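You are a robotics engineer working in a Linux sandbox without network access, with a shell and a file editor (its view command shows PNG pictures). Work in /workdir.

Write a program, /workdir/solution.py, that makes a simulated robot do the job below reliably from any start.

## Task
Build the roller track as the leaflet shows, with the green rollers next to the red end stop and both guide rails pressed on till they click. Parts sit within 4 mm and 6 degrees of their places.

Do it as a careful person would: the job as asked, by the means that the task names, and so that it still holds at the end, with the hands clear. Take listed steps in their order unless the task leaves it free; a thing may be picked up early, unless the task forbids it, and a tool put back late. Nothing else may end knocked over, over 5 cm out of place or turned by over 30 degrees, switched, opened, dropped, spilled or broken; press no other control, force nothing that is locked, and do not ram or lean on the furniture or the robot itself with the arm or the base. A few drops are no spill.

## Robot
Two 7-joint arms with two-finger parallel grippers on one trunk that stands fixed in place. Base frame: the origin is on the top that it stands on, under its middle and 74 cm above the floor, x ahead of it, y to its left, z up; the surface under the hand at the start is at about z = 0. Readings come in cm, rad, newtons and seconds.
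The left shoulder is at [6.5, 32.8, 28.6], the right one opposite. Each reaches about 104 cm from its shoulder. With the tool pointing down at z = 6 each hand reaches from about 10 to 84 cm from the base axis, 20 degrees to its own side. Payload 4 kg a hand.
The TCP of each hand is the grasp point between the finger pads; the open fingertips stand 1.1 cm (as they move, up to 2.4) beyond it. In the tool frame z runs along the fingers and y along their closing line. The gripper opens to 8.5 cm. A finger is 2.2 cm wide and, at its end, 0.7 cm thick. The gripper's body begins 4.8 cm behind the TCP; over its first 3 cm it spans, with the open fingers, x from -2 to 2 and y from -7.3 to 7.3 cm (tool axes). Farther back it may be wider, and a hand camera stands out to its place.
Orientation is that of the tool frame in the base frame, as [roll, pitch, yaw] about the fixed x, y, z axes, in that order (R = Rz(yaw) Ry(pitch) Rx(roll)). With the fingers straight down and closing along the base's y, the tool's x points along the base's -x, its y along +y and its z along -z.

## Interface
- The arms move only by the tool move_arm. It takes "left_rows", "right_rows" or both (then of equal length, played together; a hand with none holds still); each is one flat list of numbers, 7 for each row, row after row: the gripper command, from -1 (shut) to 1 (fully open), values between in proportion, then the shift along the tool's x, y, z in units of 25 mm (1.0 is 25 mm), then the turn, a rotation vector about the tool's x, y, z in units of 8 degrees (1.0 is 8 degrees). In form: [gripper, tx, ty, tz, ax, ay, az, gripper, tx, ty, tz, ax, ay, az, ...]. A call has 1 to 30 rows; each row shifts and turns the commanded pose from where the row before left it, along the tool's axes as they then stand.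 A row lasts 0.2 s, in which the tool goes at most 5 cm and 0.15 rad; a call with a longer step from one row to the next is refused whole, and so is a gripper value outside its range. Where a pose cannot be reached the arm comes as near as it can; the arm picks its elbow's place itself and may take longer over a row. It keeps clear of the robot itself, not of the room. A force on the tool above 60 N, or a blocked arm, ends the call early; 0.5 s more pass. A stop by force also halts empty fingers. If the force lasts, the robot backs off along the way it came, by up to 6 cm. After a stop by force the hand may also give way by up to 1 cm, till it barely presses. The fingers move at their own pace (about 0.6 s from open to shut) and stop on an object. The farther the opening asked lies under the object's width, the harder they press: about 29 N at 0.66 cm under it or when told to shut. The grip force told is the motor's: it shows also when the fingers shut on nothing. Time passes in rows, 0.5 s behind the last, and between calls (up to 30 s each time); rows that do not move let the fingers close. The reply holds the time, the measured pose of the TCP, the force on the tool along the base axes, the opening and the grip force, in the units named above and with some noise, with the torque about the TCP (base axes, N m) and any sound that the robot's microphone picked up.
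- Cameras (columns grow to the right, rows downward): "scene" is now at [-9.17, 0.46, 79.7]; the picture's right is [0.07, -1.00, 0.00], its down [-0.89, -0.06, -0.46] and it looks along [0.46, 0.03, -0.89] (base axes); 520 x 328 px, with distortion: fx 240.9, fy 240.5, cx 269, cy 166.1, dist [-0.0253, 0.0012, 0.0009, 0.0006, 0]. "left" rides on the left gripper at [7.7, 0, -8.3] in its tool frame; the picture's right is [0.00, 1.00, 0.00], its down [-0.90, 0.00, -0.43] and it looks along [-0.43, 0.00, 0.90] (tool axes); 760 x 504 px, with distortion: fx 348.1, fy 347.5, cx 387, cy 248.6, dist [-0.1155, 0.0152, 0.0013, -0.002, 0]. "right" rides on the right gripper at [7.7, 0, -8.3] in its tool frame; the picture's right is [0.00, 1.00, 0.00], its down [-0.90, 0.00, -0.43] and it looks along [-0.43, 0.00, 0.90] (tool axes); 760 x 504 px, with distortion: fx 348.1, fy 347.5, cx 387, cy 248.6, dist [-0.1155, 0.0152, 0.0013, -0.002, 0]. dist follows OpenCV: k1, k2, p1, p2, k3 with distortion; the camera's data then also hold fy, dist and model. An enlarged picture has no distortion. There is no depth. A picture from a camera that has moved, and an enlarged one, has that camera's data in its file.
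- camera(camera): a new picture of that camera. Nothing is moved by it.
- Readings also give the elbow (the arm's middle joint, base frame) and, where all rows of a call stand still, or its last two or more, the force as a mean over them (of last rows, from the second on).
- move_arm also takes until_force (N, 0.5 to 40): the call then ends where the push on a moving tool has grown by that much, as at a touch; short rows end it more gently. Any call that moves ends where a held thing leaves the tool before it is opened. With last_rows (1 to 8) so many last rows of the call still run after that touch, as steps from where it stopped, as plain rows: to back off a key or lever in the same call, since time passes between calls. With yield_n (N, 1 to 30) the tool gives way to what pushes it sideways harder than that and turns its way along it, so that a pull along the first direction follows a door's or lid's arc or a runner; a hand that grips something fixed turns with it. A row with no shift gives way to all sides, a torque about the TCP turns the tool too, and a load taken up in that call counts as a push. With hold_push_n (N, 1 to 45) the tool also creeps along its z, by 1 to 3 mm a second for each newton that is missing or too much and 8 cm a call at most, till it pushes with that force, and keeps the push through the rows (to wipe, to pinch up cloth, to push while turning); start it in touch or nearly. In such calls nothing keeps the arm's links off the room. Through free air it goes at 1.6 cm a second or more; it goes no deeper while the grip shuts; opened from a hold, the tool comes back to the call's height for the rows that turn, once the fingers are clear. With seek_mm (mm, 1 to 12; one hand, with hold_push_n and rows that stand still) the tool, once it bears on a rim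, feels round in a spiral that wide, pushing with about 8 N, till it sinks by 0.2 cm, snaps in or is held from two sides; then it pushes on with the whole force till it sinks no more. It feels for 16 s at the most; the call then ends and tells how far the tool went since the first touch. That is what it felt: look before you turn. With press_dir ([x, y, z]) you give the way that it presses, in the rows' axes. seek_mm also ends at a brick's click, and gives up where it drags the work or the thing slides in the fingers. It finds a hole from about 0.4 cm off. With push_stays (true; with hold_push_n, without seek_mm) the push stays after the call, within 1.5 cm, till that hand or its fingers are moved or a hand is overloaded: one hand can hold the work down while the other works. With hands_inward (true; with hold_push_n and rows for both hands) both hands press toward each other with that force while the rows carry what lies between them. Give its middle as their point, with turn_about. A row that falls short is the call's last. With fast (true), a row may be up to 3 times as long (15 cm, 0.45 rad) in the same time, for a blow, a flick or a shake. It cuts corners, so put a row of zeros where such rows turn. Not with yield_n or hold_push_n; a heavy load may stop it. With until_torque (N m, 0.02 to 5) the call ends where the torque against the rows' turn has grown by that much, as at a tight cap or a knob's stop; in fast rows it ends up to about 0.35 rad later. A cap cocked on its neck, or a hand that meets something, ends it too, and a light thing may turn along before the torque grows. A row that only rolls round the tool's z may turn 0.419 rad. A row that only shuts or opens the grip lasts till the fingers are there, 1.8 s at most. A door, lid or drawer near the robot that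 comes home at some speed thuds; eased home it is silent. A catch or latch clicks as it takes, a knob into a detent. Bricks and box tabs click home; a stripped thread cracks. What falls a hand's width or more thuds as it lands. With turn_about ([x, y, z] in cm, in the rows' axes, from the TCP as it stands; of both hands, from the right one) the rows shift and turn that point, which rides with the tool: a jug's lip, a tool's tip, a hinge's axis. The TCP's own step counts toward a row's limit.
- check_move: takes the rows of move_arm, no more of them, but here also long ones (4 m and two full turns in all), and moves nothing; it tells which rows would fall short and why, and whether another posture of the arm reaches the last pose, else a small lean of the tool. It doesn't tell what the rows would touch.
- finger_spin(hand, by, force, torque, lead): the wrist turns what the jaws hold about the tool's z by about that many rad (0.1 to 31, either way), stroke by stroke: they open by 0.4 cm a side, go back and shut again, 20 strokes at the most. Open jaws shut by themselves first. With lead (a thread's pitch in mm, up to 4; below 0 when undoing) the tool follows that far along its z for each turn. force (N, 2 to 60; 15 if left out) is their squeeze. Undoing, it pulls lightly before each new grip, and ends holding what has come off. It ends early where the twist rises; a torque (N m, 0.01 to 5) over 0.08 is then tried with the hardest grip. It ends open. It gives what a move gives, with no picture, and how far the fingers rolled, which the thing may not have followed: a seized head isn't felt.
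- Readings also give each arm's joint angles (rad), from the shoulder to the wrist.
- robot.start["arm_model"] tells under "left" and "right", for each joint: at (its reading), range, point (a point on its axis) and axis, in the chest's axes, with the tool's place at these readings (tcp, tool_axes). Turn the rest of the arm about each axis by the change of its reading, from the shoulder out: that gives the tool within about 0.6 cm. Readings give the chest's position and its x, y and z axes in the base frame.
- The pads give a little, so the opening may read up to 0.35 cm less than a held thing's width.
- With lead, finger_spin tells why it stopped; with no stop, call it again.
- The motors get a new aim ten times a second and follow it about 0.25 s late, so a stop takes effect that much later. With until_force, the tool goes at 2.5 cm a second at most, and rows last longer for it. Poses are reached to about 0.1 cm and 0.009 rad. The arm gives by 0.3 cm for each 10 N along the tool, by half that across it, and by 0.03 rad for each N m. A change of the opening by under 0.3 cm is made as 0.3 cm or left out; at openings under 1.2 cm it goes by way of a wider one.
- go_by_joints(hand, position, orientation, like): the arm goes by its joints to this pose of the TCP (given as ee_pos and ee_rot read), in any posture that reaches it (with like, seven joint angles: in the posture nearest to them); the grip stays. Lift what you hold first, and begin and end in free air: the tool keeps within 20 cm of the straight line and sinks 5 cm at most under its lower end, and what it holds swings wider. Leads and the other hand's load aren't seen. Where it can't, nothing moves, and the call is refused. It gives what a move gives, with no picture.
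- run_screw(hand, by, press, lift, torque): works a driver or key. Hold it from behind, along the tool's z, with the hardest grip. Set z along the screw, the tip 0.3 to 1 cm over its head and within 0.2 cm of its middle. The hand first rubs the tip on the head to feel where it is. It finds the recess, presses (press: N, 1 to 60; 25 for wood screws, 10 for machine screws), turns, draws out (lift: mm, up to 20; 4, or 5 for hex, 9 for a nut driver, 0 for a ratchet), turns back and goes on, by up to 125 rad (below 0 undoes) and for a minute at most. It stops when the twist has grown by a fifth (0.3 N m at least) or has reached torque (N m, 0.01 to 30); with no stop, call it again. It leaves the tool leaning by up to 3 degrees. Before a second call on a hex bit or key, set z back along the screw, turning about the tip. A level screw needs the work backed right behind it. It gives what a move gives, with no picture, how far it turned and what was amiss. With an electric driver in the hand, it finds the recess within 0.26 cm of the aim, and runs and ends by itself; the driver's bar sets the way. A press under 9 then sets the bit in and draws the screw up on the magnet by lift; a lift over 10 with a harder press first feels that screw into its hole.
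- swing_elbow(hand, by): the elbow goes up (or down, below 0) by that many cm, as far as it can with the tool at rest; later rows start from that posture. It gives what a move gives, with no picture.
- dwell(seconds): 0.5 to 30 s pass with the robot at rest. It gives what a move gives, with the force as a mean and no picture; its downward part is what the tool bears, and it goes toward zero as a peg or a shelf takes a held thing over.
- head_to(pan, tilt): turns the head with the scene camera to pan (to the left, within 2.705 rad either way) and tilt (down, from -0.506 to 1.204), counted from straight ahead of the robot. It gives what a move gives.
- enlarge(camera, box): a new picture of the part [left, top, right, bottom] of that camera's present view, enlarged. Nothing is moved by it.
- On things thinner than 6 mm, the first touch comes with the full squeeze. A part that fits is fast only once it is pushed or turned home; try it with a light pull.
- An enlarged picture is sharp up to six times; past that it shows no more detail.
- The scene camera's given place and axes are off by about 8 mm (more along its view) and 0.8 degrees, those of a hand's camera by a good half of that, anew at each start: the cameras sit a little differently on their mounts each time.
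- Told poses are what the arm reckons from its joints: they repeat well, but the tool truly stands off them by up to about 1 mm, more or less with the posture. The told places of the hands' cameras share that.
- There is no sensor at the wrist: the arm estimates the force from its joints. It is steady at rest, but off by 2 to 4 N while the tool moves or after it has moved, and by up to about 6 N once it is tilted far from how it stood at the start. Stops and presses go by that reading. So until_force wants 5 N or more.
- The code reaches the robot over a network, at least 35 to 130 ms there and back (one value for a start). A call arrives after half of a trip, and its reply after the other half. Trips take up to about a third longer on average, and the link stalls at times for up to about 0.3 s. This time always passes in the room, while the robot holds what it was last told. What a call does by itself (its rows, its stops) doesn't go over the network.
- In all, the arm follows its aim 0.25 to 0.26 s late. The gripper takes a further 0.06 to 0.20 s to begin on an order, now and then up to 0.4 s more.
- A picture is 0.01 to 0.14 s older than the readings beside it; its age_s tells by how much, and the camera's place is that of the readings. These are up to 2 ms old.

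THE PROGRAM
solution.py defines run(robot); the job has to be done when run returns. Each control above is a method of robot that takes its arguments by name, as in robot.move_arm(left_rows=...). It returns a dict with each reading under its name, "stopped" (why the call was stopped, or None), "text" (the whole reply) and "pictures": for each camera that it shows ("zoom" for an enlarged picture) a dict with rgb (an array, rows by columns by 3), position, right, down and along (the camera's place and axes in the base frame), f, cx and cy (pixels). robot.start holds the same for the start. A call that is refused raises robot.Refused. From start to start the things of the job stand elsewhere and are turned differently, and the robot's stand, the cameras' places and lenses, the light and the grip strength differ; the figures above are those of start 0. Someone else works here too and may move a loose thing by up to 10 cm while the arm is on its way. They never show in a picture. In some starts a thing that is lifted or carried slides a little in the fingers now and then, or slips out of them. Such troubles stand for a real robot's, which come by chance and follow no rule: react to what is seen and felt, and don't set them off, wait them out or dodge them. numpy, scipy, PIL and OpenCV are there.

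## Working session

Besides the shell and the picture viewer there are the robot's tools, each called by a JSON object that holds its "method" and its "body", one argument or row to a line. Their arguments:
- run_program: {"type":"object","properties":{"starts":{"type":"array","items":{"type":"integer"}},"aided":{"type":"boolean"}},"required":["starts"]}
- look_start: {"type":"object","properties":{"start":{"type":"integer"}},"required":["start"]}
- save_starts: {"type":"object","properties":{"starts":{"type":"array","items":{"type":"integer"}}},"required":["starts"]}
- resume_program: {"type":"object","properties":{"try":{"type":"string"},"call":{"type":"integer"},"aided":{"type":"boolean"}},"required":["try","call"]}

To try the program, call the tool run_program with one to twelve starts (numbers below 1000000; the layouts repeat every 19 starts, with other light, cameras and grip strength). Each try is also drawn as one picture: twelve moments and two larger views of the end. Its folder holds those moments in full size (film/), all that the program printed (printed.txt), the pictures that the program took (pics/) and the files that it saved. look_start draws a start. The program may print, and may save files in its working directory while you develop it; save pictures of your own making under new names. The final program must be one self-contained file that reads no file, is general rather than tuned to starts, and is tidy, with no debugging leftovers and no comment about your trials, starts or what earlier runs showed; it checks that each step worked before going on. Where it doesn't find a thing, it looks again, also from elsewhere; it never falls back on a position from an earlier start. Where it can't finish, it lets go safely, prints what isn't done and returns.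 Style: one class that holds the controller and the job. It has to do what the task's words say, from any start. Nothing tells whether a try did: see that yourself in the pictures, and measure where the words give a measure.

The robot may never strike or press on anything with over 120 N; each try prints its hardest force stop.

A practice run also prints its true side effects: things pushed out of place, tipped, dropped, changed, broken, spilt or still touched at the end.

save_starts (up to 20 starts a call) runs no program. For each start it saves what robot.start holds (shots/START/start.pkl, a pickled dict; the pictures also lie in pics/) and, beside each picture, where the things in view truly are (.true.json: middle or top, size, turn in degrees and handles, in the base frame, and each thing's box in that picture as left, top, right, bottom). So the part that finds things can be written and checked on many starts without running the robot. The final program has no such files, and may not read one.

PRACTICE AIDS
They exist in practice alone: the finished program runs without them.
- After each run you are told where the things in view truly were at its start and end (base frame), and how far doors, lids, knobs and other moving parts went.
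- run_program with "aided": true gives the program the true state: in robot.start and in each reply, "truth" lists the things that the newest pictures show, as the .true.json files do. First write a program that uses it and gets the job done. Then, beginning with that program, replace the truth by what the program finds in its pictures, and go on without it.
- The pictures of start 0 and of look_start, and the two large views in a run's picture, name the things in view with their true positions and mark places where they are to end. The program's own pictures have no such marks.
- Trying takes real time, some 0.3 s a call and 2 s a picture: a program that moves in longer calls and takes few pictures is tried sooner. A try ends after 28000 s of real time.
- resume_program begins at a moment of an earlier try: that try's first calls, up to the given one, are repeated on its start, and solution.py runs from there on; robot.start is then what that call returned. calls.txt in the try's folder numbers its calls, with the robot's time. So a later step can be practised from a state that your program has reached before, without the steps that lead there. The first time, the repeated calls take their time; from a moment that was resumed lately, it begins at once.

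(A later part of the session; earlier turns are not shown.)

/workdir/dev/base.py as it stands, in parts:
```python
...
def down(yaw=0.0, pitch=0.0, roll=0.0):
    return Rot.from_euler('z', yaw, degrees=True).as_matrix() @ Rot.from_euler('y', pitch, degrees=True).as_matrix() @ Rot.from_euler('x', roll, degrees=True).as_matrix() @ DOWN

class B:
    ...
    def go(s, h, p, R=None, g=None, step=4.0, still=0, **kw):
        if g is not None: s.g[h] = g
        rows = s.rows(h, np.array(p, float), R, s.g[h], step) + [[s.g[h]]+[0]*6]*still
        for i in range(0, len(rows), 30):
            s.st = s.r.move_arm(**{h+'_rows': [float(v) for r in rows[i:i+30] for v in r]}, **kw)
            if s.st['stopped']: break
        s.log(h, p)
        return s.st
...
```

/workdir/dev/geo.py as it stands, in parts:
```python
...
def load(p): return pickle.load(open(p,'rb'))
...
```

```bash
cd /workdir; python3 -c "
import pickle
for i in range(19):
    d=pickle.load(open(f'shots/{i}/start.pkl','rb'))
    print(i,d['left_elbow'],d['left_joint angles'],d['right_elbow'],d['right_joint angles'][:4])
"
cat >> dev/base.py <<'EOF'
    def j(s,h,tag=''):
        print('   ',tag,h,s.st[h+'_elbow'],s.st[h+'_joint angles'],s.st['stopped'])
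EOF
cat dev/base.py > solution.py; cat >> solution.py <<'EOF'

def run(robot):
    b = B(robot)
    b.log = lambda h,p=None: b.j(h,str(p))
    b.go('right', [35,-25,28], down())
    b.st = robot.swing_elbow(hand='left', by=30); b.j('left','swing'); print(b.st['text'][-300:])
    for p,y in [([35,25,28],0),([35,25,28],90),([44,35,20],90),([44,35,10],90),([44,35,20],90),([22,15,20],90),([22,15,12],90),([22,15,20],90),([26,35,20],90),([26,35,10],90),([26,35,20],90),([46,15,20],90),([46,15,12],90),([46,15,20],90),([35,35,25],90),([35,15,25],45),([35,15,25],0),([35,15,25],-30),([35,15,25],90),([35,15,25],180),([35,15,25],90),([35,38,25],90)]:
        b.go('left',p,down(y))
        if b.st['left_elbow'][1]>50:
            b.st = robot.swing_elbow(hand='left', by=30); b.j('left','swing')
    b.st = robot.swing_elbow(hand='right', by=30); b.j('right','swing'); print(b.st['text'][-300:])
    for p,y in [([35,-25,28],-90),([44,-30,20],-90),([44,-30,10],-90),([44,-30,20],-90),([22,15,20],-90),([22,15,12],-90),([22,15,20],-90),([32,-30,20],-90),([28,-15,20],0),([28,-15,8],0),([28,-15,20],0),([28,22,20],0),([28,22,12],0),([45,22,14],0),([20,22,14],0),([20,8,20],0),([28,-19,20],0)]:
        b.go('right',p,down(y))
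EOF
```

```text
0 [17.71, 53.59, 63.39] [2.049, -0.611, 1.162, 1.754, 0.555, 1.646, 2.222] [16.31, -22.3, 67.98] [0.843, 0.36, 0.04, 1.206]
1 [20.9, 57.91, 59.1] [2.077, -0.775, 1.25, 1.688, 0.735, 1.705, 2.321] [15.01, -27.1, 69.3] [0.632, 0.26, -0.126, 1.426]
2 [19.2, 53.29, 63.0] [-0.948, 0.627, -1.525, 1.733, 0.635, 1.412, 2.459] [21.39, -31.39, 67.7] [0.143, 0.386, -0.559, 1.401]
3 [11.59, 50.3, 66.59] [1.831, -0.459, 1.173, 1.761, 0.421, 1.569, 2.442] [17.1, -22.28, 67.69] [0.803, 0.377, -0.014, 1.41]
4 [17.09, 25.29, 68.5] [0.674, 0.312, 1.162, 1.574, -0.288, 1.445, -2.635] [22.9, -24.9, 66.29] [0.478, 0.464, -0.216, 1.377]
5 [15.89, 32.49, 69.5] [0.11, 0.23, 0.48, 1.487, -0.108, 1.45, -2.77] [23.89, -26.81, 66.1] [0.365, 0.475, -0.375, 1.415]
6 [15.89, 31.71, 69.49] [0.202, 0.23, 0.696, 1.676, -0.154, 1.293, -2.618] [16.31, -23.09, 68.2] [0.805, 0.346, 0.01, 1.375]
7 [15.9, 31.48, 69.48] [0.22, 0.23, 0.599, 1.641, -0.134, 1.311, -2.742] [17.0, -22.0, 67.69] [0.82, 0.379, 0.0, 1.361]
8 [20.8, 45.69, 65.89] [-0.66, 0.496, -1.216, 1.539, 0.468, 1.431, 2.56] [20.9, -28.0, 67.6] [0.36, 0.386, -0.293, 1.37]
9 [20.4, 27.39, 67.71] [0.426, 0.361, 0.967, 1.665, -0.309, 1.278, -2.539] [15.4, -24.79, 68.79] [0.763, 0.3, -0.003, 1.339]
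10 [24.0, 34.2, 66.6] [-0.031, 0.435, 0.604, 1.41, -0.248, 1.372, -2.501] [15.89, -25.31, 68.7] [0.702, 0.305, -0.08, 1.41]
11 [11.0, 31.4, 70.3] [0.45, 0.112, 0.866, 1.62, -0.086, 1.45, -2.717] [16.98, -21.81, 67.6] [0.829, 0.382, 0.005, 1.351]
12 [17.79, 29.6, 68.9] [0.344, 0.283, 0.902, 1.738, -0.234, 1.232, -2.522] [15.51, -25.0, 68.81] [0.742, 0.302, -0.03, 1.356]
13 [22.99, 29.49, 66.9] [0.246, 0.412, 0.848, 1.461, -0.309, 1.407, -2.531] [20.9, -26.39, 67.4] [0.449, 0.401, -0.223, 1.176]
14 [14.1, 28.79, 69.7] [0.572, 0.204, 1.009, 1.531, -0.173, 1.499, -2.704] [15.99, -23.39, 68.29] [0.801, 0.337, 0.01, 1.356]
15 [20.29, 26.61, 67.6] [0.471, 0.368, 1.021, 1.611, -0.323, 1.34, -2.548] [16.58, -23.4, 68.21] [0.773, 0.346, -0.026, 1.419]
16 [16.91, 27.3, 68.82] [0.555, 0.283, 1.068, 1.625, -0.251, 1.382, -2.597] [15.3, -27.3, 69.2] [0.6, 0.265, -0.173, 1.401]
17 [20.5, 22.79, 66.8] [0.667, 0.419, 1.21, 1.532, -0.394, 1.463, -2.585] [16.92, -21.82, 67.7] [0.833, 0.38, 0.005, 1.265]
18 [17.21, 57.18, 61.19] [1.967, -0.7, 1.23, 1.656, 0.661, 1.719, 2.428] [16.21, -26.5, 68.91] [0.614, 0.293, -0.173, 1.496]
```

{"method": "run_program", "body": {
  "starts": [0]
}}

```text
start 0: the program ran to its end; ended at 91 s after 43 calls; force stops 0; side effects: none; picture: runs/004_start0/film.png
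truly, at the start (base frame, cm): steel roller middle [32.5, 35.0, 2.6], turned 0.0 degrees; steel roller middle [44.5, 35.0, 2.6], turned 0.0 degrees; steel roller middle [32.5, -29.5, 2.6], turned 0.0 degrees; steel roller middle [44.5, -29.5, 2.6], turned 0.0 degrees; green brake roller middle [38.5, 35.0, 2.6], turned 0.0 degrees; green brake roller middle [38.5, -29.5, 2.6], turned 0.0 degrees; end stop middle [26.5, 35.0, 3.7], turned 0.0 degrees; guide rail middle [33.5, -14.5, 2.3], turned 0.0 degrees; guide rail middle [33.5, -18.9, 2.3], turned 0.0 degrees; track frame middle [32.5, 15.0, 4.1], turned 0.0 degrees; leaflet middle [59.9, 8.0, 13.3], turned -90.0 degrees; brown work board middle [32.5, 5.0, 0.9], turned -90.0 degrees
truly, at the end (base frame, cm): steel roller middle [32.5, 35.0, 2.6], turned 0.0 degrees; steel roller middle [44.5, 35.0, 2.6], turned 0.0 degrees; steel roller middle [32.5, -29.5, 2.6], turned 0.0 degrees; steel roller middle [44.5, -29.5, 2.6], turned 0.0 degrees; green brake roller middle [38.5, 35.0, 2.6], turned 0.0 degrees; green brake roller middle [38.5, -29.5, 2.6], turned 0.0 degrees; end stop middle [26.5, 35.0, 3.7], turned 0.0 degrees; guide rail middle [33.5, -14.5, 2.3], turned 0.0 degrees; guide rail middle [33.5, -18.9, 2.3], turned 0.0 degrees; brown work board middle [32.5, 5.0, 0.9], turned -90.0 degrees; track frame middle [32.5, 15.0, 4.1], turned 0.0 degrees; orange t-shirt middle [60.2, -33.3, 4.0], its own corners (two of the hem, then the upper outer ends) [[55.8, -34.0, 0.6], [60.3, -34.0, 0.5], [65.8, -40.9, 0.5], [58.6, -22.3, 0.5]], the middle of its top edge [64.8, -31.6, 0.6], 19% lying open; white clothes tub middle [60.3, -32.5, 3.8], turned -89.0 degrees; bundle of card pads middle [60.6,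 57.0, 1.4], turned -87.0 degrees; leaflet middle [59.9, 8.0, 13.3], turned -90.0 degrees
 None
    [35, 15, 25] left [16.7, 37.0, 69.09] [-0.279, 0.286, -1.044, 1.873, 0.281, 1.134, 0.702] None
    [35, 15, 25] left [14.21, 34.12, 69.79] [-0.049, 0.206, -0.709, 1.873, 0.147, 1.115, -0.716] None
    [35, 15, 25] left [16.81, 37.09, 69.09] [-0.286, 0.29, -1.044, 1.873, 0.276, 1.133, 0.712] None
    [35, 38, 25] left [7.07, 36.79, 70.51] [-1.08, 0.105, -0.967, 2.0, 0.094, 1.084, 1.639] None
    swing right [7.01, -33.1, 70.7] [0.443, 0.016, 0.182, 1.937, -0.003, 1.189, 2.88] None
right_joint angles: [0.443, 0.016, 0.182, 1.937, -0.003, 1.189, 2.88]
right_elbow: [7.01, -33.1, 70.7]
right hand out of reach, approached as far as the arm can: row 1
chest position: [-0.01, -0.01, 28.57]
chest axes: [[1.0, 0.0, 0.0], [0.0, 1.0, 0.0], [0.0, 0.0, 1.0]]
head pan, tilt: [0.066, 1.093]
    [35, -25, 28] right [7.01, -33.1, 70.7] [0.442, 0.017, 0.175, 1.937, 0.002, 1.187, 1.306] None
    [44, -30, 20] right [18.11, -29.61, 68.7] [0.321, 0.298, 0.316, 1.888, -0.115, 0.972, 1.625] None
    [44, -30, 10] right [24.89, -28.6, 65.88] [0.26, 0.475, 0.253, 2.032, -0.194, 0.656, 1.686] None
    [44, -30, 20] right [18.0, -29.51, 68.71] [0.332, 0.298, 0.323, 1.89, -0.11, 0.969, 1.609] None
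    [22, 15, 20] right [12.6, -11.91, 64.4] [1.293, 0.552, 0.072, 1.463, -0.044, 1.129, 0.361] None
    [22, 15, 12] right [13.81, -8.61, 61.99] [1.281, 0.653, 0.054, 1.567, -0.044, 0.925, 0.363] None
    [22, 15, 20] right [12.71, -11.82, 64.3] [1.29, 0.555, 0.075, 1.457, -0.047, 1.131, 0.361] None
    [32, -30, 20] right [7.4, -32.9, 70.6] [0.517, 0.024, 0.419, 2.222, -0.012, 0.892, 1.48] None
    [28, -15, 20] right [9.1, -30.89, 70.48] [0.745, 0.087, 0.066, 2.152, -0.005, 0.902, 2.468] None
    [28, -15, 8] right [17.68, -22.61, 67.69] [0.761, 0.377, 0.103, 2.344, -0.087, 0.426, 2.557] None
    [28, -15, 20] right [8.99, -30.59, 70.49] [0.819, 0.087, 0.155, 2.154, -0.024, 0.901, 2.492] None
    [28, 22, 20] right [16.61, -5.98, 59.11] [1.215, 0.759, 0.052, 1.075, -0.033, 1.309, 1.972] None
    [28, 22, 12] right [17.3, -4.09, 57.11] [1.216, 0.826, 0.058, 1.21, -0.049, 1.103, 1.986] None
    [45, 22, 14] right [27.0, -3.28, 49.71] [0.97, 1.042, 0.061, 0.681, -0.056, 1.417, 2.211] None
    [20, 22, 14] right [12.69, -5.09, 59.39] [1.354, 0.749, 0.066, 1.3, -0.049, 1.093, 1.859] None
    [20, 8, 20] right [11.2, -17.32, 67.3] [1.281, 0.401, 0.063, 1.714, -0.031, 1.026, 1.934] None
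    [28, -19, 20] right [7.41, -32.41, 70.62] [0.77, 0.031, 0.211, 2.211, -0.007, 0.902, 2.588] None
```

```bash
cd /workdir; head -42 runs/004_start0/printed.txt | cut -c1-150
```

```text
    [35, -25, 28] right [6.9, -33.2, 70.7] [0.442, 0.014, 0.185, 1.939, -0.007, 1.187, 2.885] None
    swing left [7.71, 40.89, 69.88] [1.66, -0.206, 1.295, 1.756, 0.201, 1.443, 2.747] None
t: [-0.09, 0.37, 0.02]
right_opening: 8.52
right_grip_force: 0.0
right_joint angles: [0.443, 0.016, 0.183, 1.937, -0.003, 1.189, 2.88]
right_elbow: [7.0, -33.1, 70.71]
chest position: [-0.01, -0.01, 28.57]
chest axes: [[1.0, 0.0, 0.0], [0.0, 1.0, 0.0], [0.0, 0.0, 1.0]]
head pan, tilt: [0.066, 1.093]
    [35, 25, 28] left [8.58, 38.01, 70.3] [1.857, -0.147, 1.478, 1.958, 0.159, 1.204, 2.705] None
    [35, 25, 28] left [7.01, 32.42, 70.69] [1.585, -0.002, 1.349, 1.955, 0.0, 1.19, 1.335] None
    [44, 35, 20] left [20.41, 21.59, 66.41] [0.717, 0.44, 1.077, 1.909, -0.445, 1.061, 2.117] None
    [44, 35, 10] left [26.62, 20.31, 63.0] [0.583, 0.6, 0.909, 2.049, -0.665, 0.81, 2.297] None
    [44, 35, 20] left [19.99, 21.6, 66.6] [0.73, 0.431, 1.084, 1.911, -0.442, 1.059, 2.108] None
    [22, 15, 20] left [7.4, 34.69, 70.6] [1.876, -0.061, 1.019, 2.281, 0.063, 0.901, 0.677] None
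    [22, 15, 12] left [6.4, 22.18, 69.29] [1.604, 0.248, 0.918, 2.433, -0.356, 0.588, 1.168] None
    [22, 15, 20] left [7.29, 34.9, 70.6] [1.826, -0.065, 0.965, 2.285, 0.063, 0.89, 0.674] None
    [26, 35, 20] left [5.21, 54.43, 64.81] [1.494, -0.546, 1.101, 2.372, 0.539, 1.101, 0.846] None
    swing left [1.41, 41.31, 69.6] [0.983, -0.237, 0.913, 2.368, 0.236, 0.932, 1.346] None
    [26, 35, 10] left [13.69, 45.12, 68.1] [-0.942, 0.361, -1.031, 2.531, 0.661, 0.511, 0.918] None
    [26, 35, 20] left [1.89, 44.2, 69.0] [-1.803, 0.3, -1.923, 2.325, 0.349, 0.951, 1.227] None
    [46, 15, 20] left [28.69, 37.8, 63.7] [-0.173, 0.595, -0.934, 1.676, 0.518, 1.141, 0.67] None
    [46, 15, 12] left [32.8, 37.11, 60.8] [-0.124, 0.71, -0.855, 1.782, 0.642, 0.962, 0.571] None
    [46, 15, 20] left [28.5, 37.9, 63.79] [-0.182, 0.59, -0.939, 1.684, 0.522, 1.131, 0.661] None
    [35, 35, 25] left [7.4, 39.9, 70.11] [-1.236, 0.182, -1.297, 1.997, 0.194, 1.103, 1.426] None
    [35, 15, 25] left [20.71, 40.01, 67.4] [-0.387, 0.412, -1.274, 1.861, 0.424, 1.197, 1.325] None
    [35, 15, 25] left [25.39, 44.08, 64.3] [-0.469, 0.574, -1.524, 1.871, 0.595, 1.288, 1.913] None
    [35, 15, 25] left [29.5, 45.38, 61.3] [-0.44, 0.696, -1.637, 1.868, 0.71, 1.386, 2.293] None
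    [35, 15, 25] left [16.7, 37.0, 69.09] [-0.279, 0.286, -1.044, 1.873, 0.281, 1.134, 0.702] None
    [35, 15, 25] left [14.21, 34.12, 69.79] [-0.049, 0.206, -0.709, 1.873, 0.147, 1.115, -0.716] None
    [35, 15, 25] left [16.81, 37.09, 69.09] [-0.286, 0.29, -1.044, 1.873, 0.276, 1.133, 0.712] None
    [35, 38, 25] left [7.07, 36.79, 70.51] [-1.08, 0.105, -0.967, 2.0, 0.094, 1.084, 1.639] None
    swing right [7.01, -33.1, 70.7] [0.443, 0.016, 0.182, 1.937, -0.003, 1.189, 2.88] None
right_joint angles: [0.443, 0.016, 0.182, 1.937, -0.003, 1.189, 2.88]
right_elbow: [7.01, -33.1, 70.7]
right hand out of reach, approached as far as the arm can: row 1
chest position: [-0.01, -0.01, 28.57]
chest axes: [[1.0, 0.0, 0.0], [0.0, 1.0, 0.0], [0.0, 0.0, 1.0]]
head pan, tilt: [0.066, 1.093]
    [35, -25, 28] right [7.01, -33.1, 70.7] [0.442, 0.017, 0.175, 1.937, 0.002, 1.187, 1.306] None
    [44, -30, 20] right [18.11, -29.61, 68.7] [0.321, 0.298, 0.316, 1.888, -0.115, 0.972, 1.625] None
```

```bash
cd /workdir; cat > dev/base.py <<'EOF'
import numpy as np, pickle, json
from scipy.spatial.transform import Rotation as Rot
from PIL import Image

DOWN = np.diag([-1.0, 1.0, -1.0])
SHOULDER = {'left': np.array([6.5,32.8,28.6]), 'right': np.array([6.5,-32.8,28.6])}
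def rz(a): return Rot.from_euler('z', a, degrees=True).as_matrix()
def ry(a): return Rot.from_euler('y', a, degrees=True).as_matrix()
def rx(a): return Rot.from_euler('x', a, degrees=True).as_matrix()
def down(yaw=0.0, pitch=0.0, roll=0.0):
    return rz(yaw) @ ry(pitch) @ rx(roll) @ DOWN
def wrap(a): return (a+180)%360-180
def yaw_of(R): return np.degrees(np.arctan2(-R[0,1], R[1,1]))

class B:
    def __init__(s, robot):
        s.r = robot; s.st = robot.start
        s.g = {h: min(1.0, s.st[h+'_opening']/4.25-1) if s.st[h+'_grip_force']<5 else -1.0 for h in ('left','right')}
        s.n = 0; s.verbose=True
    def pose(s, h):
        return np.array(s.st[h+'_ee_pos'], float), Rot.from_euler('xyz', s.st[h+'_ee_rot']).as_matrix()
    def rows(s, h, p, R, g, step=4.0, turn=0.13, n=None):
        p0, R0 = s.pose(h)
        R = R0 if R is None else R
        rv = Rot.from_matrix(R0.T @ R).as_rotvec()
        if n is None:
            n = int(max(1, np.ceil(np.linalg.norm(p-p0)/step), np.ceil(np.linalg.norm(rv)/turn)))
        out = []; Rc = R0
        for i in range(n):
            out.append([g, *(Rc.T @ (p-p0)/n/2.5), *(rv/n/np.radians(8))])
            Rc = Rc @ Rot.from_rotvec(rv/n).as_matrix()
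        return out
    def go(s, h, p, R=None, g=None, step=4.0, still=0, **kw):
        if g is not None: s.g[h] = g
        rows = s.rows(h, np.array(p, float), R, s.g[h], step) + [[s.g[h]]+[0]*6]*still
        for i in range(0, len(rows), 30):
            s.st = s.r.move_arm(**{h+'_rows': [float(v) for r in rows[i:i+30] for v in r]}, **kw)
            if s.st['stopped']: break
        if s.verbose or s.st['stopped']: s.log(h, p, R)
        return s.st
    def out(s,h): return s.st[h+'_elbow'][1]*(1 if h=='left' else -1)-32.8
    def travel(s, h, p, R):
        p=np.array(p,float); p0,R0=s.pose(h)
        az=lambda P,Q: np.degrees(np.arctan2(*((P-31*Q[:,2]-SHOULDER[h])[1::-1])))
        y0=yaw_of(R0); y1=yaw_of(R)
        j7=np.degrees(s.st[h+'_joint angles'][6])
        sg=-1 if h=='left' else 1
        rel0=(y0-az(p0,R0))%360; rel1=(y1-az(p,R))%360
        ex=180-j7 if h=='left' else 180+j7
        rel0=ex+wrap(rel0-ex)
        dy=rel1-rel0+az(p,R)-az(p0,R0)
        T0=rz(-y0)@R0; T1=rz(-y1)@R
        rv=Rot.from_matrix(T0.T@T1).as_rotvec()
        n=int(max(1,np.ceil(np.linalg.norm(p-p0)/(10 if h=='left' else 25)),np.ceil(abs(dy)/(60 if h=='left' else 120))))
        v=s.verbose; s.verbose=False; mx=0
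        for i in range(1,n+1):
            if s.out(h)>11: s.st=s.r.swing_elbow(hand=h,by=25)
            t=i/n
            s.go(h,p0+(p-p0)*t, rz(y0+dy*t)@T0@Rot.from_rotvec(rv*t).as_matrix())
            mx=max(mx,s.out(h))
        s.verbose=v
        if v: s.log(h,p,R); print('      dy',round(dy),'maxout',round(mx,1),s.st[h+'_elbow'],s.st[h+'_joint angles'])
    def log(s, h, p=None, R=None):
        st = s.st; p0,R0=s.pose(h)
        e='' if R is None else np.round(Rot.from_matrix(R0@R.T).as_rotvec(),4)
        extra=[l for l in st['text'].split('\n') if not l.startswith(('time','left_','right_','chest','head','left joints','right joints','truth'))]
        print(h, st['time'], 'at', st[h+'_ee_pos'], 'err', '' if p is None else np.round(p0-p,2), e, 'F', st[h+'_contact_force'], 'M', st[h+'_moment'], 'o', st[h+'_opening'], st[h+'_grip_force'], extra)
    def grip(s, h, g):
        s.g[h] = g
        s.st = s.r.move_arm(**{h+'_rows': [g,0,0,0,0,0,0]})
        s.log(h)
    def save(s, pic, name, r=None):
        pic=dict(pic)
        if r: pic['reply']={k:v for k,v in r.items() if k!='pictures'}
        pickle.dump(pic, open(name+'.pkl','wb'))
        Image.fromarray(pic['rgb']).save(name+'.png')
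    def cam(s, c, name):
        r = s.r.camera(camera=c); s.save(r['pictures'][c], name, r); return r['pictures'][c]
    def zoom(s, c, box, name):
        r = s.r.enlarge(camera=c, box=[int(b) for b in box]); s.save(r['pictures']['zoom'], name, r); return r['pictures']['zoom']
    def zoom_at(s, c, P, half, name):
        p, R = s.pose(c)
        C = p + R @ np.array([7.7,0,-8.3])
        d = np.array(P,float) - C
        x = d @ (R @ [0,1,0]); y = d @ (R @ [-0.903,0,-0.43]); z = d @ (R @ [-0.43,0,0.903])
        x/=z; y/=z; r2=x*x+y*y; k=1-0.1155*r2+0.0152*r2*r2
        u=387+348*x*k; v=248.6+348*y*k
        hw=half; hh=half*504/760
        u=np.clip(u,hw,760-hw); v=np.clip(v,hh,504-hh)
        return s.zoom(c,[u-hw,v-hh,u+hw,v+hh],name)
    def truth(s,name):
        return [t for t in s.r.start['truth'] if t['name']==name]
EOF
cat dev/base.py > solution.py; cat >> solution.py <<'EOF'

def run(robot):
    b = B(robot)
    F=np.array(b.truth('track frame')[0]['centre']); F[2]=0
    b.travel('right', [35,-22,28], down(-90))
    for h in ['left','right']:
        sg=1 if h=='left' else -1
        for i,(p,y,pi) in enumerate([([0,2*sg,22],90*sg,0),([0,2*sg,22],180,0),([0,2*sg,22],-90*sg,0),([0,0,16],-90*sg,20),([-8,0,14],180,0),([8,0,14],180,20),([8,0,14],90*sg,20),([-8,0,14],90*sg,0),([0,0,16],90*sg,-25)]):
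            b.travel(h,F+p,down(y,pi)); b.cam(h,f'{h}{i}')
        for k in range(5): b.go(h,F+[0,0,14],down(90*sg))
        for k in range(5): b.go(h,F+[0.1,0.1,14],down(90*sg+0.5))
        if h=='left':
            b.travel(h,F+[6,20,20],down(90)); b.cam(h,'lp0')
            b.travel(h,F+[-6,22,14],down(90,20)); b.cam(h,'lp1')
            b.travel(h,F+[6,20,12],down(90)); b.cam(h,'lp2')
            b.travel(h,F+[4,20,26],down(90))
        else:
            b.travel(h,F+[6,-44,20],down(-90)); b.cam(h,'rp0')
            b.travel(h,F+[0,-31,22],down(0)); b.cam(h,'rp1')
            b.travel(h,F+[-4,-31,11],down(0)); b.cam(h,'rp2')
            b.travel(h,F+[6,-31,11],down(180)); b.cam(h,'rp3')
EOF
```

```text
(no output)
```

{"method": "run_program", "body": {
  "starts": [0,5,2],
  "aided": true
}}

```text
start 0: the program ran to its end; ended at 114 s after 89 calls; force stops 0; side effects: none; picture: runs/005_start0/film.png
truly, at the start (base frame, cm): steel roller middle [32.5, 35.0, 2.6], turned 0.0 degrees; steel roller middle [44.5, 35.0, 2.6], turned 0.0 degrees; steel roller middle [32.5, -29.5, 2.6], turned 0.0 degrees; steel roller middle [44.5, -29.5, 2.6], turned 0.0 degrees; green brake roller middle [38.5, 35.0, 2.6], turned 0.0 degrees; green brake roller middle [38.5, -29.5, 2.6], turned 0.0 degrees; end stop middle [26.5, 35.0, 3.7], turned 0.0 degrees; guide rail middle [33.5, -14.5, 2.3], turned 0.0 degrees; guide rail middle [33.5, -18.9, 2.3], turned 0.0 degrees; track frame middle [32.5, 15.0, 4.1], turned 0.0 degrees; leaflet middle [59.9, 8.0, 13.3], turned -90.0 degrees; brown work board middle [32.5, 5.0, 0.9], turned -90.0 degrees
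truly, at the end (base frame, cm): steel roller middle [32.5, 35.0, 2.6], turned 0.0 degrees; steel roller middle [44.5, 35.0, 2.6], turned 0.0 degrees; steel roller middle [32.5, -29.5, 2.6], turned 0.0 degrees; steel roller middle [44.5, -29.5, 2.6], turned 0.0 degrees; green brake roller middle [38.5, 35.0, 2.6], turned 0.0 degrees; green brake roller middle [38.5, -29.5, 2.6], turned 0.0 degrees; end stop middle [26.5, 35.0, 3.7], turned 0.0 degrees; guide rail middle [33.5, -14.5, 2.3], turned 0.0 degrees; guide rail middle [33.5, -18.9, 2.3], turned 0.0 degrees; brown work board middle [32.5, 5.0, 0.9], turned -90.0 degrees; orange t-shirt middle [60.2, -33.3, 4.0], its own corners (two of the hem, then the upper outer ends) [[55.8, -34.0, 0.6], [60.3, -34.0, 0.5], [65.8, -40.9, 0.5], [58.6, -22.3, 0.5]], the middle of its top edge [64.8, -31.6, 0.6], 19% lying open; white clothes tub middle [60.3, -32.5, 3.8], turned -89.0 degrees; track frame middle [32.5, 15.0, 4.1], turned 0.0 degrees; leaflet middle [59.9, 8.0, 13.3], turned -90.0 degrees; bundle of card pads middle [60.6, 57.0, 1.4], turned -87.0 degrees
ld meet the other arm; short by 1.8 cm and 0.087 rad)']
      dy 0 maxout 0 [30.59, -5.79, 49.21] [0.855, 1.07, -0.892, 0.934, 0.763, 1.751, 0.024]
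right 85.9 at [32.51, 14.96, 14.07] err [ 0.01 -0.04  0.07] [-0.003  -0.0056 -0.0018] F [1.3, -1.9, 0.6] M [0.2, 0.14, -0.06] o 8.52 0.0 []
right 86.7 at [32.52, 15.0, 13.96] err [ 0.02  0.   -0.04] [-0.004  -0.0016 -0.0018] F [0.9, -0.9, 0.9] M [0.04, 0.03, -0.02] o 8.52 0.1 []
right 87.5 at [32.43, 14.97, 14.03] err [-0.07 -0.03  0.03] [ 0.005  -0.0016  0.0072] F [-1.1, -0.9, 0.6] M [0.03, -0.04, -0.02] o 8.52 0.0 []
right 88.3 at [32.59, 15.0, 13.96] err [ 0.09  0.   -0.04] [-0.003   0.0056 -0.0018] F [-0.4, -0.4, -0.3] M [-0.03, -0.07, -0.02] o 8.52 0.0 []
right 89.2 at [32.39, 14.96, 14.02] err [-0.11 -0.04  0.02] [ 0.005  -0.0036 -0.0018] F [1.9, -1.0, -0.4] M [-0.07, 0.28, -0.05] o 8.52 0.1 []
right 90.0 at [32.72, 15.15, 13.94] err [ 0.12  0.05 -0.06] [-0.004   0.0036 -0.0015] F [2.0, -0.3, 0.3] M [-0.13, 0.25, 0.05] o 8.52 0.0 []
right 90.8 at [32.49, 15.13, 14.07] err [-0.11  0.03  0.07] [-0.004   0.0016  0.0005] F [2.9, -0.5, 1.0] M [0.03, 0.51, 0.04] o 8.52 0.1 []
right 91.6 at [32.62, 15.03, 13.97] err [ 0.02 -0.07 -0.03] [ 0.005  -0.0055  0.0005] F [1.9, 0.0, 1.9] M [-0.15, 0.35, 0.07] o 8.52 0.0 []
right 92.4 at [32.63, 15.14, 13.98] err [ 0.03  0.04 -0.02] [-0.003   0.0016 -0.0005] F [2.0, -0.6, 1.2] M [-0.11, 0.33, 0.05] o 8.52 0.1 []
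right 93.2 at [32.55, 15.07, 14.0] err [-0.05 -0.03  0.  ] [0.005  0.0036 0.0005] F [1.3, -0.2, -0.6] M [-0.17, 0.34, 0.04] o 8.52 0.0 []
right 97.7 at [38.54, -28.95, 20.09] err [0.04 0.05 0.09] [-0.005  -0.0036  0.0022] F [1.9, -0.3, 1.5] M [-0.11, 0.32, 0.07] o 8.52 0.0 []
      dy -1 maxout 20.1 [21.68, -52.9, 62.2] [-0.859, 0.661, -1.511, 2.007, 0.726, 1.199, 0.623]
right 104.1 at [32.5, -15.95, 22.06] err [0.   0.05 0.06] [ 0.0016  0.001  -0.0056] F [1.1, -2.0, -0.4] M [0.23, 0.25, 0.05] o 8.52 0.0 []
      dy 90 maxout 2.9 [14.6, -35.69, 69.69] [-0.213, 0.227, -0.916, 2.005, 0.209, 1.007, 2.334]
right 105.8 at [28.54, -16.04, 11.01] err [ 0.04 -0.04  0.01] [-0.0036 -0.      0.0016] F [1.5, -1.9, 0.6] M [0.08, 0.28, 0.1] o 8.52 0.0 []
      dy 0 maxout 0.1 [21.8, -32.88, 67.61] [0.049, 0.396, -0.754, 2.29, 0.482, 0.614, 1.976]
right 113.4 at [38.48, -16.1, 11.0] err [-0.02 -0.1   0.  ] [0.0056 0.005  0.005 ] F [-0.1, -2.4, -0.7] M [0.16, -0.13, 0.01] o 8.52 0.1 []
      dy -180 maxout 0 [21.2, -24.21, 66.81] [0.555, 0.428, 0.11, 2.059, -0.086, 0.661, -0.38]

start 5: the program ran to its end; ended at 122 s after 92 calls; force stops 0; side effects: none; picture: runs/005_start5/film.png
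truly, at the start (base frame, cm): steel roller middle [32.5, 35.0, 2.6], turned 0.0 degrees; steel roller middle [44.5, 35.0, 2.6], turned 0.0 degrees; steel roller middle [32.5, -29.5, 2.6], turned 0.0 degrees; steel roller middle [44.5, -29.5, 2.6], turned 0.0 degrees; green brake roller middle [38.5, 35.0, 2.6], turned 0.0 degrees; green brake roller middle [38.5, -29.5, 2.6], turned 0.0 degrees; end stop middle [26.5, 35.0, 3.7], turned 0.0 degrees; guide rail middle [33.5, -14.5, 2.3], turned 0.0 degrees; guide rail middle [33.5, -18.9, 2.3], turned 0.0 degrees; leaflet middle [59.9, 8.0, 13.3], turned -90.0 degrees; brown work board middle [32.5, 5.0, 0.9], turned -90.0 degrees; track frame middle [32.5, 15.0, 4.1], turned 0.0 degrees; bundle of card pads middle [60.6, 57.0, 1.4], turned -87.0 degrees; orange t-shirt middle [60.1, -34.3, 4.0], its own corners (two of the hem, then the upper outer ends) [[55.7, -35.0, 0.6], [60.2, -35.0, 0.5], [65.7, -41.9, 0.5], [58.6, -23.3, 0.5]], the middle of its top edge [64.7, -32.6, 0.6], 19% lying open; white clothes tub middle [60.2, -33.5, 3.8], turned -89.0 degrees
truly, at the end (base frame, cm): steel roller middle [32.5, 35.0, 2.6], turned 0.0 degrees; steel roller middle [44.5, 35.0, 2.6], turned 0.0 degrees; steel roller middle [32.5, -29.5, 2.6], turned 0.0 degrees; steel roller middle [44.5, -29.5, 2.6], turned 0.0 degrees; green brake roller middle [38.5, 35.0, 2.6], turned 0.0 degrees; green brake roller middle [38.5, -29.5, 2.6], turned 0.0 degrees; end stop middle [26.5, 35.0, 3.7], turned 0.0 degrees; guide rail middle [33.5, -14.5, 2.3], turned 0.0 degrees; guide rail middle [33.5, -18.9, 2.3], turned 0.0 degrees; brown work board middle [32.5, 5.0, 0.9], turned -90.0 degrees; orange t-shirt middle [60.1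, -34.3, 4.0], its own corners (two of the hem, then the upper outer ends) [[55.7, -35.0, 0.6], [60.2, -35.0, 0.5], [65.7, -41.9, 0.5], [58.6, -23.3, 0.5]], the middle of its top edge [64.7, -32.6, 0.6], 19% lying open; white clothes tub middle [60.2, -33.5, 3.8], turned -89.0 degrees; track frame middle [32.5, 15.0, 4.1], turned 0.0 degrees; leaflet middle [59.9, 8.0, 13.3], turned -90.0 degrees; bundle of card pads middle [60.6, 57.0, 1.4], turned -87.0 degrees
ort by 1.8 cm and 0.087 rad)']
      dy 0 maxout 0 [28.39, -5.29, 50.9] [0.911, 1.021, -0.709, 0.932, 0.632, 1.702, 0.101]
right 95.1 at [32.51, 14.99, 14.07] err [ 0.01 -0.01  0.07] [-0.006  -0.0036  0.0002] F [0.1, -1.9, -1.2] M [0.18, -0.07, -0.09] o 8.52 0.1 []
right 95.9 at [32.52, 14.96, 13.98] err [ 0.02 -0.04 -0.02] [ 0.005  -0.0016  0.0002] F [0.5, 0.1, 0.1] M [-0.04, -0.21, -0.03] o 8.52 0.0 []
right 96.8 at [32.53, 14.94, 13.97] err [ 0.03 -0.06 -0.03] [ 0.003  -0.0016  0.0002] F [0.6, 0.0, 0.0] M [-0.03, -0.21, -0.04] o 8.52 0.1 []
right 97.7 at [32.43, 15.03, 13.93] err [-0.07  0.03 -0.07] [-0.007   0.0066  0.0002] F [0.7, -1.1, 0.3] M [0.15, 0.06, 0.01] o 8.52 0.1 []
right 98.5 at [32.55, 15.09, 14.09] err [0.05 0.09 0.09] [ 0.006  -0.0016 -0.0018] F [-1.6, -2.8, 0.4] M [0.31, -0.29, -0.1] o 8.52 0.1 []
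right 99.5 at [32.56, 15.01, 13.98] err [-0.04 -0.09 -0.02] [-0.005  -0.0016  0.0005] F [-0.2, -1.3, 1.1] M [0.08, -0.09, -0.14] o 8.52 0.1 []
right 100.4 at [32.58, 15.13, 14.0] err [-0.02  0.03  0.  ] [ 0.003  -0.0026 -0.0015] F [0.3, -2.0, -0.2] M [0.33, 0.07, -0.24] o 8.52 0.0 []
right 101.2 at [32.57, 15.11, 13.99] err [-0.03  0.01 -0.01] [ 0.003  -0.0026 -0.0015] F [0.3, -2.0, -0.3] M [0.32, 0.08, -0.24] o 8.52 0.1 []
right 102.1 at [32.68, 15.13, 13.96] err [ 0.08  0.03 -0.04] [-0.0051  0.0065  0.0005] F [-2.3, -1.9, -0.9] M [0.43, -0.36, -0.19] o 8.52 0.0 []
right 103.1 at [32.58, 15.1, 14.03] err [-0.02  0.    0.03] [ 0.003  -0.0026 -0.0015] F [-0.1, -2.1, -0.1] M [0.37, -0.07, 0.01] o 8.52 0.0 []
right 106.8 at [38.5, -28.99, 20.18] err [0.   0.01 0.18] [-0.002   0.0036  0.0002] F [-2.2, 0.1, -0.8] M [-0.1, -0.38, -0.02] o 8.52 0.2 []
      dy 0 maxout 12.7 [17.21, -45.51, 67.21] [-0.78, 0.424, -1.196, 2.004, 0.464, 1.03, 0.935]
right 112.8 at [32.46, -15.97, 22.04] err [-0.04  0.03  0.04] [-0.0004 -0.002   0.0036] F [-1.6, -0.8, -0.6] M [0.12, -0.24, -0.11] o 8.52 0.0 []
      dy 90 maxout 2.2 [13.92, -34.99, 69.92] [-0.154, 0.206, -0.841, 2.011, 0.185, 0.998, 2.368]
right 114.4 at [28.53, -15.99, 11.04] err [0.03 0.01 0.04] [-0.0016 -0.002  -0.0004] F [-0.6, -0.6, 0.0] M [0.02, -0.01, -0.14] o 8.52 0.0 []
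      dy 0 maxout 0 [21.3, -32.41, 67.8] [0.086, 0.38, -0.703, 2.292, 0.443, 0.599, 2.018]
right 121.3 at [38.43, -15.94, 10.95] err [-0.07  0.06 -0.05] [-0.0036 -0.004   0.003 ] F [-1.5, 0.2, 0.7] M [-0.1, -0.12, 0.05] o 8.52 0.1 []
      dy -180 maxout 0 [20.68, -23.49, 66.81] [0.607, 0.428, 0.162, 2.065, -0.101, 0.656, -0.375]

start 2: the program ran to its end; ended at 108 s after 91 calls; force stops 0; side effects: none; picture: runs/005_start2/film.png
truly, at the start (base frame, cm): steel roller middle [32.5, 30.0, 2.6], turned 0.0 degrees; steel roller middle [44.5, 30.0, 2.6], turned 0.0 degrees; steel roller middle [32.5, -34.5, 2.6], turned 0.0 degrees; steel roller middle [44.5, -34.5, 2.6], turned 0.0 degrees; green brake roller middle [38.5, 30.0, 2.6], turned 0.0 degrees; green brake roller middle [38.5, -34.5, 2.6], turned 0.0 degrees; end stop middle [26.5, 30.0, 3.7], turned 0.0 degrees; guide rail middle [33.5, -19.5, 2.3], turned 0.0 degrees; guide rail middle [33.5, -23.9, 2.3], turned 0.0 degrees; leaflet middle [59.9, 3.0, 13.3], turned -90.0 degrees; track frame middle [32.5, 10.0, 4.1], turned 0.0 degrees; brown work board middle [32.5, 0.0, 0.9], turned -90.0 degrees; bundle of card pads middle [60.6, 52.0, 1.4], turned -87.0 degrees; orange t-shirt middle [60.0, -40.0, 4.0], its own corners (two of the hem, then the upper outer ends) [[55.6, -40.6, 0.6], [60.1, -40.8, 0.5], [65.5, -47.8, 0.5], [58.7, -29.0, 0.5]], the middle of its top edge [64.7, -38.5, 0.6], 19% lying open; white clothes tub middle [60.2, -39.3, 3.8], turned -90.0 degrees
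truly, at the end (base frame, cm): steel roller middle [32.5, 30.0, 2.6], turned 0.0 degrees; steel roller middle [44.5, 30.0, 2.6], turned 0.0 degrees; steel roller middle [32.5, -34.5, 2.6], turned 0.0 degrees; steel roller middle [44.5, -34.5, 2.6], turned 0.0 degrees; green brake roller middle [38.5, 30.0, 2.6], turned 0.0 degrees; green brake roller middle [38.5, -34.5, 2.6], turned 0.0 degrees; end stop middle [26.5, 30.0, 3.7], turned 0.0 degrees; guide rail middle [33.5, -19.5, 2.3], turned 0.0 degrees; guide rail middle [33.5, -23.9, 2.3], turned 0.0 degrees; brown work board middle [32.5, 0.0, 0.9], turned -90.0 degrees; orange t-shirt middle [60.0, -40.0, 4.0], its own corners (two of the hem, then the upper outer ends) [[55.6, -40.6, 0.6], [60.1, -40.8, 0.5], [65.5, -47.8, 0.5], [58.7, -29.0, 0.5]], the middle of its top edge [64.7, -38.5, 0.6], 19% lying open; white clothes tub middle [60.2, -39.3, 3.8], turned -90.0 degrees; track frame middle [32.5, 10.0, 4.1], turned 0.0 degrees; leaflet middle [59.9, 3.0, 13.3], turned -90.0 degrees; bundle of card pads middle [60.6, 52.0, 1.4], turned -87.0 degrees
ould meet the other arm; short by 1.8 cm and 0.087 rad)']
      dy 0 maxout 0 [29.3, -9.5, 54.61] [0.812, 0.913, -0.709, 1.182, 0.597, 1.576, 0.065]
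right 83.2 at [32.5, 9.95, 14.05] err [ 0.   -0.05  0.05] [-0.002   0.0016  0.0052] F [1.8, 0.1, -0.4] M [0.1, 0.24, -0.07] o 8.51 0.0 []
right 84.0 at [32.5, 10.06, 13.93] err [ 0.    0.06 -0.07] [-0.002   0.0036 -0.0028] F [1.0, 0.1, -0.6] M [0.03, 0.12, -0.03] o 8.51 0.0 []
right 84.8 at [32.47, 9.99, 14.07] err [-0.03 -0.01  0.07] [ 0.005  -0.0086 -0.0028] F [0.7, -0.3, -1.8] M [0.05, 0.02, -0.03] o 8.51 0.1 []
right 85.5 at [32.47, 9.95, 13.94] err [-0.03 -0.05 -0.06] [-0.002   0.0036  0.0052] F [-0.3, 1.5, 0.0] M [-0.22, -0.01, -0.02] o 8.51 0.1 []
right 86.2 at [32.54, 10.01, 14.0] err [0.04 0.01 0.  ] [-0.001   0.0036 -0.0038] F [1.9, -0.3, -0.1] M [0.04, 0.32, -0.06] o 8.51 0.0 []
right 87.0 at [32.63, 10.14, 13.99] err [ 0.03  0.04 -0.01] [-0.004  -0.0016  0.0015] F [1.8, 0.3, 0.1] M [0.01, 0.26, -0.13] o 8.51 0.0 []
right 87.8 at [32.57, 10.05, 14.08] err [-0.03 -0.05  0.08] [ 0.0061 -0.0055  0.0015] F [1.0, 0.8, -0.2] M [-0.16, 0.09, -0.13] o 8.51 0.1 []
right 88.5 at [32.64, 10.16, 14.0] err [0.04 0.06 0.  ] [-0.0001  0.0066  0.0015] F [1.7, -0.6, -0.5] M [0.04, 0.39, -0.07] o 8.51 0.1 []
right 89.3 at [32.55, 10.06, 13.95] err [-0.05 -0.04 -0.05] [-0.003  -0.0016  0.0015] F [1.5, -1.2, 0.5] M [0.21, 0.1, -0.13] o 8.51 0.0 []
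right 90.0 at [32.55, 10.09, 13.95] err [-0.05 -0.01 -0.05] [-0.003  -0.0016  0.0015] F [1.6, -1.2, 0.5] M [0.22, 0.09, -0.15] o 8.51 0.0 []
right 93.7 at [38.54, -34.01, 19.95] err [ 0.04 -0.01 -0.05] [ 0.005  -0.0036  0.0022] F [2.1, 1.4, 0.6] M [-0.17, 0.37, -0.01] o 8.51 0.1 []
      dy -1 maxout 14.0 [14.78, -46.8, 67.4] [-0.944, 0.414, -1.189, 2.018, 0.45, 1.005, 1.108]
right 99.7 at [32.48, -20.97, 22.05] err [-0.02  0.03  0.05] [-0.0016  0.003  -0.0036] F [3.3, -1.0, 0.3] M [0.27, 0.5, -0.07] o 8.51 0.0 []
      dy 90 maxout 1.5 [10.08, -34.29, 70.4] [-0.155, 0.11, -0.625, 2.072, 0.077, 0.984, 2.628]
right 101.1 at [28.54, -20.95, 10.95] err [ 0.04  0.05 -0.05] [ 0.0036 -0.     -0.0004] F [2.0, 1.3, 0.6] M [-0.19, 0.25, -0.12] o 8.51 0.1 []
      dy 0 maxout 0.6 [18.11, -33.39, 68.9] [0.019, 0.3, -0.559, 2.374, 0.307, 0.529, 2.318]
right 107.7 at [38.41, -21.02, 11.11] err [-0.09 -0.02  0.11] [-0.0036 -0.      0.003 ] F [2.1, 0.0, -0.3] M [0.07, 0.36, -0.1] o 8.51 0.0 []
      dy -180 maxout 0 [19.88, -24.02, 67.31] [0.609, 0.398, 0.332, 2.129, -0.208, 0.644, -0.131]
```

```bash
cd /workdir; cat runs/005_start5/printed.txt | sed 's/ F \[.*\] o 8.52 0.[0-9]//' | cut -c1-260 | head -64
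```

```text
right 3.4 at [35.0, -21.98, 27.98] err [ 0.    0.02 -0.02] [ 0.001  -0.0006 -0.0018] []
      dy -90 maxout 0.2 [8.0, -32.99, 70.59] [0.26, 0.047, -0.105, 1.904, 0.005, 1.19, 1.203]
left 14.7 at [32.37, 17.04, 21.96] err [-0.13  0.04 -0.04] [ 0.003   0.0016 -0.0022] []
      dy -270 maxout 0.1 [11.01, 32.02, 70.3] [0.304, 0.126, -0.262, 2.039, 0.04, 0.984, 0.986]
left 19.3 at [32.48, 17.05, 21.92] err [-0.02  0.05 -0.08] [-0.0056  0.005  -0.002 ] []
      dy 90 maxout 0 [10.69, 31.4, 70.41] [0.428, 0.12, -0.113, 2.042, 0.007, 0.983, -0.543]
left 23.9 at [32.45, 16.99, 21.99] err [-0.05 -0.01 -0.01] [-0.002  -0.0016 -0.0048] []
      dy 90 maxout 0 [10.22, 31.02, 70.41] [0.557, 0.11, 0.019, 2.049, -0.003, 0.979, -2.101]
left 25.6 at [32.53, 15.01, 15.99] err [ 0.03  0.01 -0.01] [ 0.0039 -0.0015 -0.0003] []
      dy 0 maxout 0 [17.69, 21.09, 67.19] [0.824, 0.408, 0.003, 1.944, 0.272, 1.066, -2.555]
left 30.1 at [24.55, 14.98, 14.0] err [ 0.05 -0.02  0.  ] [ 0.0016 -0.003   0.009 ] []
      dy -90 maxout 0 [13.1, 30.3, 70.0] [0.445, 0.187, -0.372, 2.321, 0.119, 0.649, -0.913]
left 32.8 at [40.49, 14.94, 13.97] err [-0.01 -0.06 -0.03] [ 0.0015  0.0001 -0.0015] []
      dy -1 maxout 0 [16.4, 26.8, 68.89] [0.583, 0.293, -0.073, 2.243, 0.635, 0.394, -1.213]
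left 37.5 at [40.53, 15.03, 13.99] err [ 0.03  0.03 -0.01] [ 0.0031 -0.0015  0.0043] []
      dy -90 maxout 15.8 [28.3, 48.59, 60.7] [-0.576, 0.717, -1.189, 2.061, 0.578, 0.672, 0.677]
left 43.1 at [24.49, 15.0, 14.01] err [-0.01  0.    0.01] [ 0.      0.0016 -0.0052] []
      dy 0 maxout 0 [13.01, 30.2, 69.98] [0.459, 0.185, -0.351, 2.321, 0.103, 0.651, 0.691]
left 45.0 at [32.53, 14.98, 16.03] err [ 0.03 -0.02  0.03] [-0.0023  0.006   0.0006] []
      dy 0 maxout 0 [21.2, 21.29, 66.02] [0.684, 0.478, -0.241, 1.887, 0.393, 1.183, 0.429]
left 47.0 at [32.5, 14.97, 14.03] err [ 0.   -0.03  0.03] [ 0.001  -0.0036 -0.0022] []
left 47.8 at [32.51, 15.01, 13.91] err [ 0.01  0.01 -0.09] [ 0.002  -0.0016  0.0068] []
left 48.6 at [32.55, 14.99, 14.03] err [ 0.05 -0.01  0.03] [ 0.002  -0.0036 -0.0002] []
left 49.5 at [32.43, 14.99, 14.03] err [-0.07 -0.01  0.03] [ 0.002   0.0056 -0.0022] []
left 50.3 at [32.49, 15.1, 13.93] err [-0.01  0.1  -0.07] [-0.007  -0.0036 -0.0002] []
left 51.2 at [32.6, 15.03, 14.05] err [ 0.   -0.07  0.05] [ 0.001   0.0046 -0.0019] []
left 52.1 at [32.54, 15.16, 14.0] err [-0.06  0.06  0.  ] [ 0.002  -0.0016 -0.0019] []
left 53.0 at [32.68, 15.04, 14.04] err [ 0.08 -0.06  0.04] [ 0.002  -0.0036  0.0071] []
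left 53.9 at [32.56, 15.18, 13.91] err [-0.04  0.08 -0.09] [ 0.0009  0.0066 -0.0019] []
left 54.7 at [32.67, 15.07, 14.04] err [ 0.07 -0.03  0.04] [-0.007  -0.0036 -0.0019] []
left 58.0 at [38.5, 34.97, 20.02] err [ 0.   -0.03  0.02] [ 0.      0.0016 -0.0052] []
      dy 0 maxout 2.6 [13.49, 35.39, 69.91] [-0.244, 0.192, -0.211, 2.033, 0.051, 0.925, 1.583]
left 60.6 at [26.49, 37.09, 14.02] err [-0.01  0.09  0.02] [-0.0019  0.0071 -0.0008] []
      dy 0 maxout 8.9 [10.7, 41.69, 69.51] [-1.016, 0.243, -0.459, 2.363, -0.267, 0.771, 2.34]
left 63.3 at [38.48, 35.02, 12.01] err [-0.02  0.02  0.01] [ 0.003  -0.0036 -0.0042] []
      dy 0 maxout 7.2 [19.7, 36.7, 68.19] [-0.225, 0.347, -0.202, 2.168, 0.122, 0.634, 1.51]
left 66.0 at [36.5, 35.04, 26.03] err [0.   0.04 0.03] [-0.004   0.0036 -0.0072] []
      dy 0 maxout 2.7 [8.31, 34.29, 70.6] [-0.293, 0.065, -0.23, 1.957, 0.012, 1.126, 1.634]
right 69.6 at [32.44, 13.01, 22.06] err [-0.06  0.01  0.06] [-0.002   0.0016 -0.0018] []
      dy 0 maxout 0 [21.29, -14.51, 63.1] [0.901, 0.611, -0.257, 1.311, 0.154, 1.241, 0.407]
right 73.4 at [32.47, 13.03, 22.04] err [-0.03  0.03  0.04] [ 0.0016 -0.005  -0.002 ] []
      dy -90 maxout 0 [16.8, -12.3, 63.6] [1.112, 0.588, 0.112, 1.328, -0.063, 1.225, -1.002]
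right 77.1 at [32.49, 12.97, 22.0] err [-0.01 -0.03  0.  ] [ 0.001   0.0036 -0.0012] []
      dy -90 maxout 0 [12.5, -9.2, 62.71] [1.33, 0.62, 0.51, 1.337, -0.307, 1.264, -2.381]
right 79.9 at [32.59, 15.07, 16.11] err [0.09 0.07 0.11] [-0.0019 -0.0062  0.0021] []
      dy 0 maxout 0 [19.78, -1.9, 53.41] [1.168, 0.941, 0.056, 0.894, 0.108, 1.623, -2.709]
right 83.6 at [24.43, 14.95, 14.01] err [-0.07 -0.05  0.01] [-0.0006  0.003  -0.002 ] []
      dy 90 maxout 0 [21.79, -11.69, 61.29] [0.955, 0.686, -0.414, 1.501, 0.298, 1.019, -1.443]
right 85.7 at [40.55, 14.99, 13.96] err [ 0.05 -0.01 -0.04] [0.0034 0.0051 0.0012] []
      dy 0 maxout 0 [22.11, -10.28, 60.1] [0.976, 0.726, -0.22, 1.44, 0.585, 0.916, -1.473]
right 89.3 at [40.52, 15.05, 13.93] err [ 0.02  0.05 -0.07] [ 0.0019 -0.0034  0.001 ] []
      dy 90 maxout 0 [36.6, -23.9, 56.09] [0.314, 0.871, -0.941, 1.534, 0.684, 0.784, 0.194]
right 91.4 at [24.52, 14.88, 14.0] err [ 0.02 -0.12  0.  ] [-0.002  -0.0066 -0.0048] []
      dy 0 maxout 0 [28.4, -13.3, 58.21] [0.747, 0.801, -0.827, 1.496, 0.634, 1.126, -0.134]
right 93.4 at [30.73, 15.13, 15.55] err [-1.77  0.13 -0.45] [0.0963 0.0074 0.0043] ['right hand out of reach, approached as far as the arm can: row 4 (row 4: the arm would meet the other arm; short by 1.8 cm and 0.087 rad)']
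      dy 0 maxout 0 [28.39, -5.29, 50.9] [0.911, 1.021, -0.709, 0.932, 0.632, 1.702, 0.101]
right 95.1 at [32.51, 14.99, 14.07] err [ 0.01 -0.01  0.07] [-0.006  -0.0036  0.0002] []
right 95.9 at [32.52, 14.96, 13.98] err [ 0.02 -0.04 -0.02] [ 0.005  -0.0016  0.0002] []
right 96.8 at [32.53, 14.94, 13.97] err [ 0.03 -0.06 -0.03] [ 0.003  -0.0016  0.0002] []
right 97.7 at [32.43, 15.03, 13.93] err [-0.07  0.03 -0.07] [-0.007   0.0066  0.0002] []
right 98.5 at [32.55, 15.09, 14.09] err [0.05 0.09 0.09] [ 0.006  -0.0016 -0.0018] []
right 99.5 at [32.56, 15.01, 13.98] err [-0.04 -0.09 -0.02] [-0.005  -0.0016  0.0005] []
right 100.4 at [32.58, 15.13, 14.0] err [-0.02  0.03  0.  ] [ 0.003  -0.0026 -0.0015] []
right 101.2 at [32.57, 15.11, 13.99] err [-0.03  0.01 -0.01] [ 0.003  -0.0026 -0.0015] []
```

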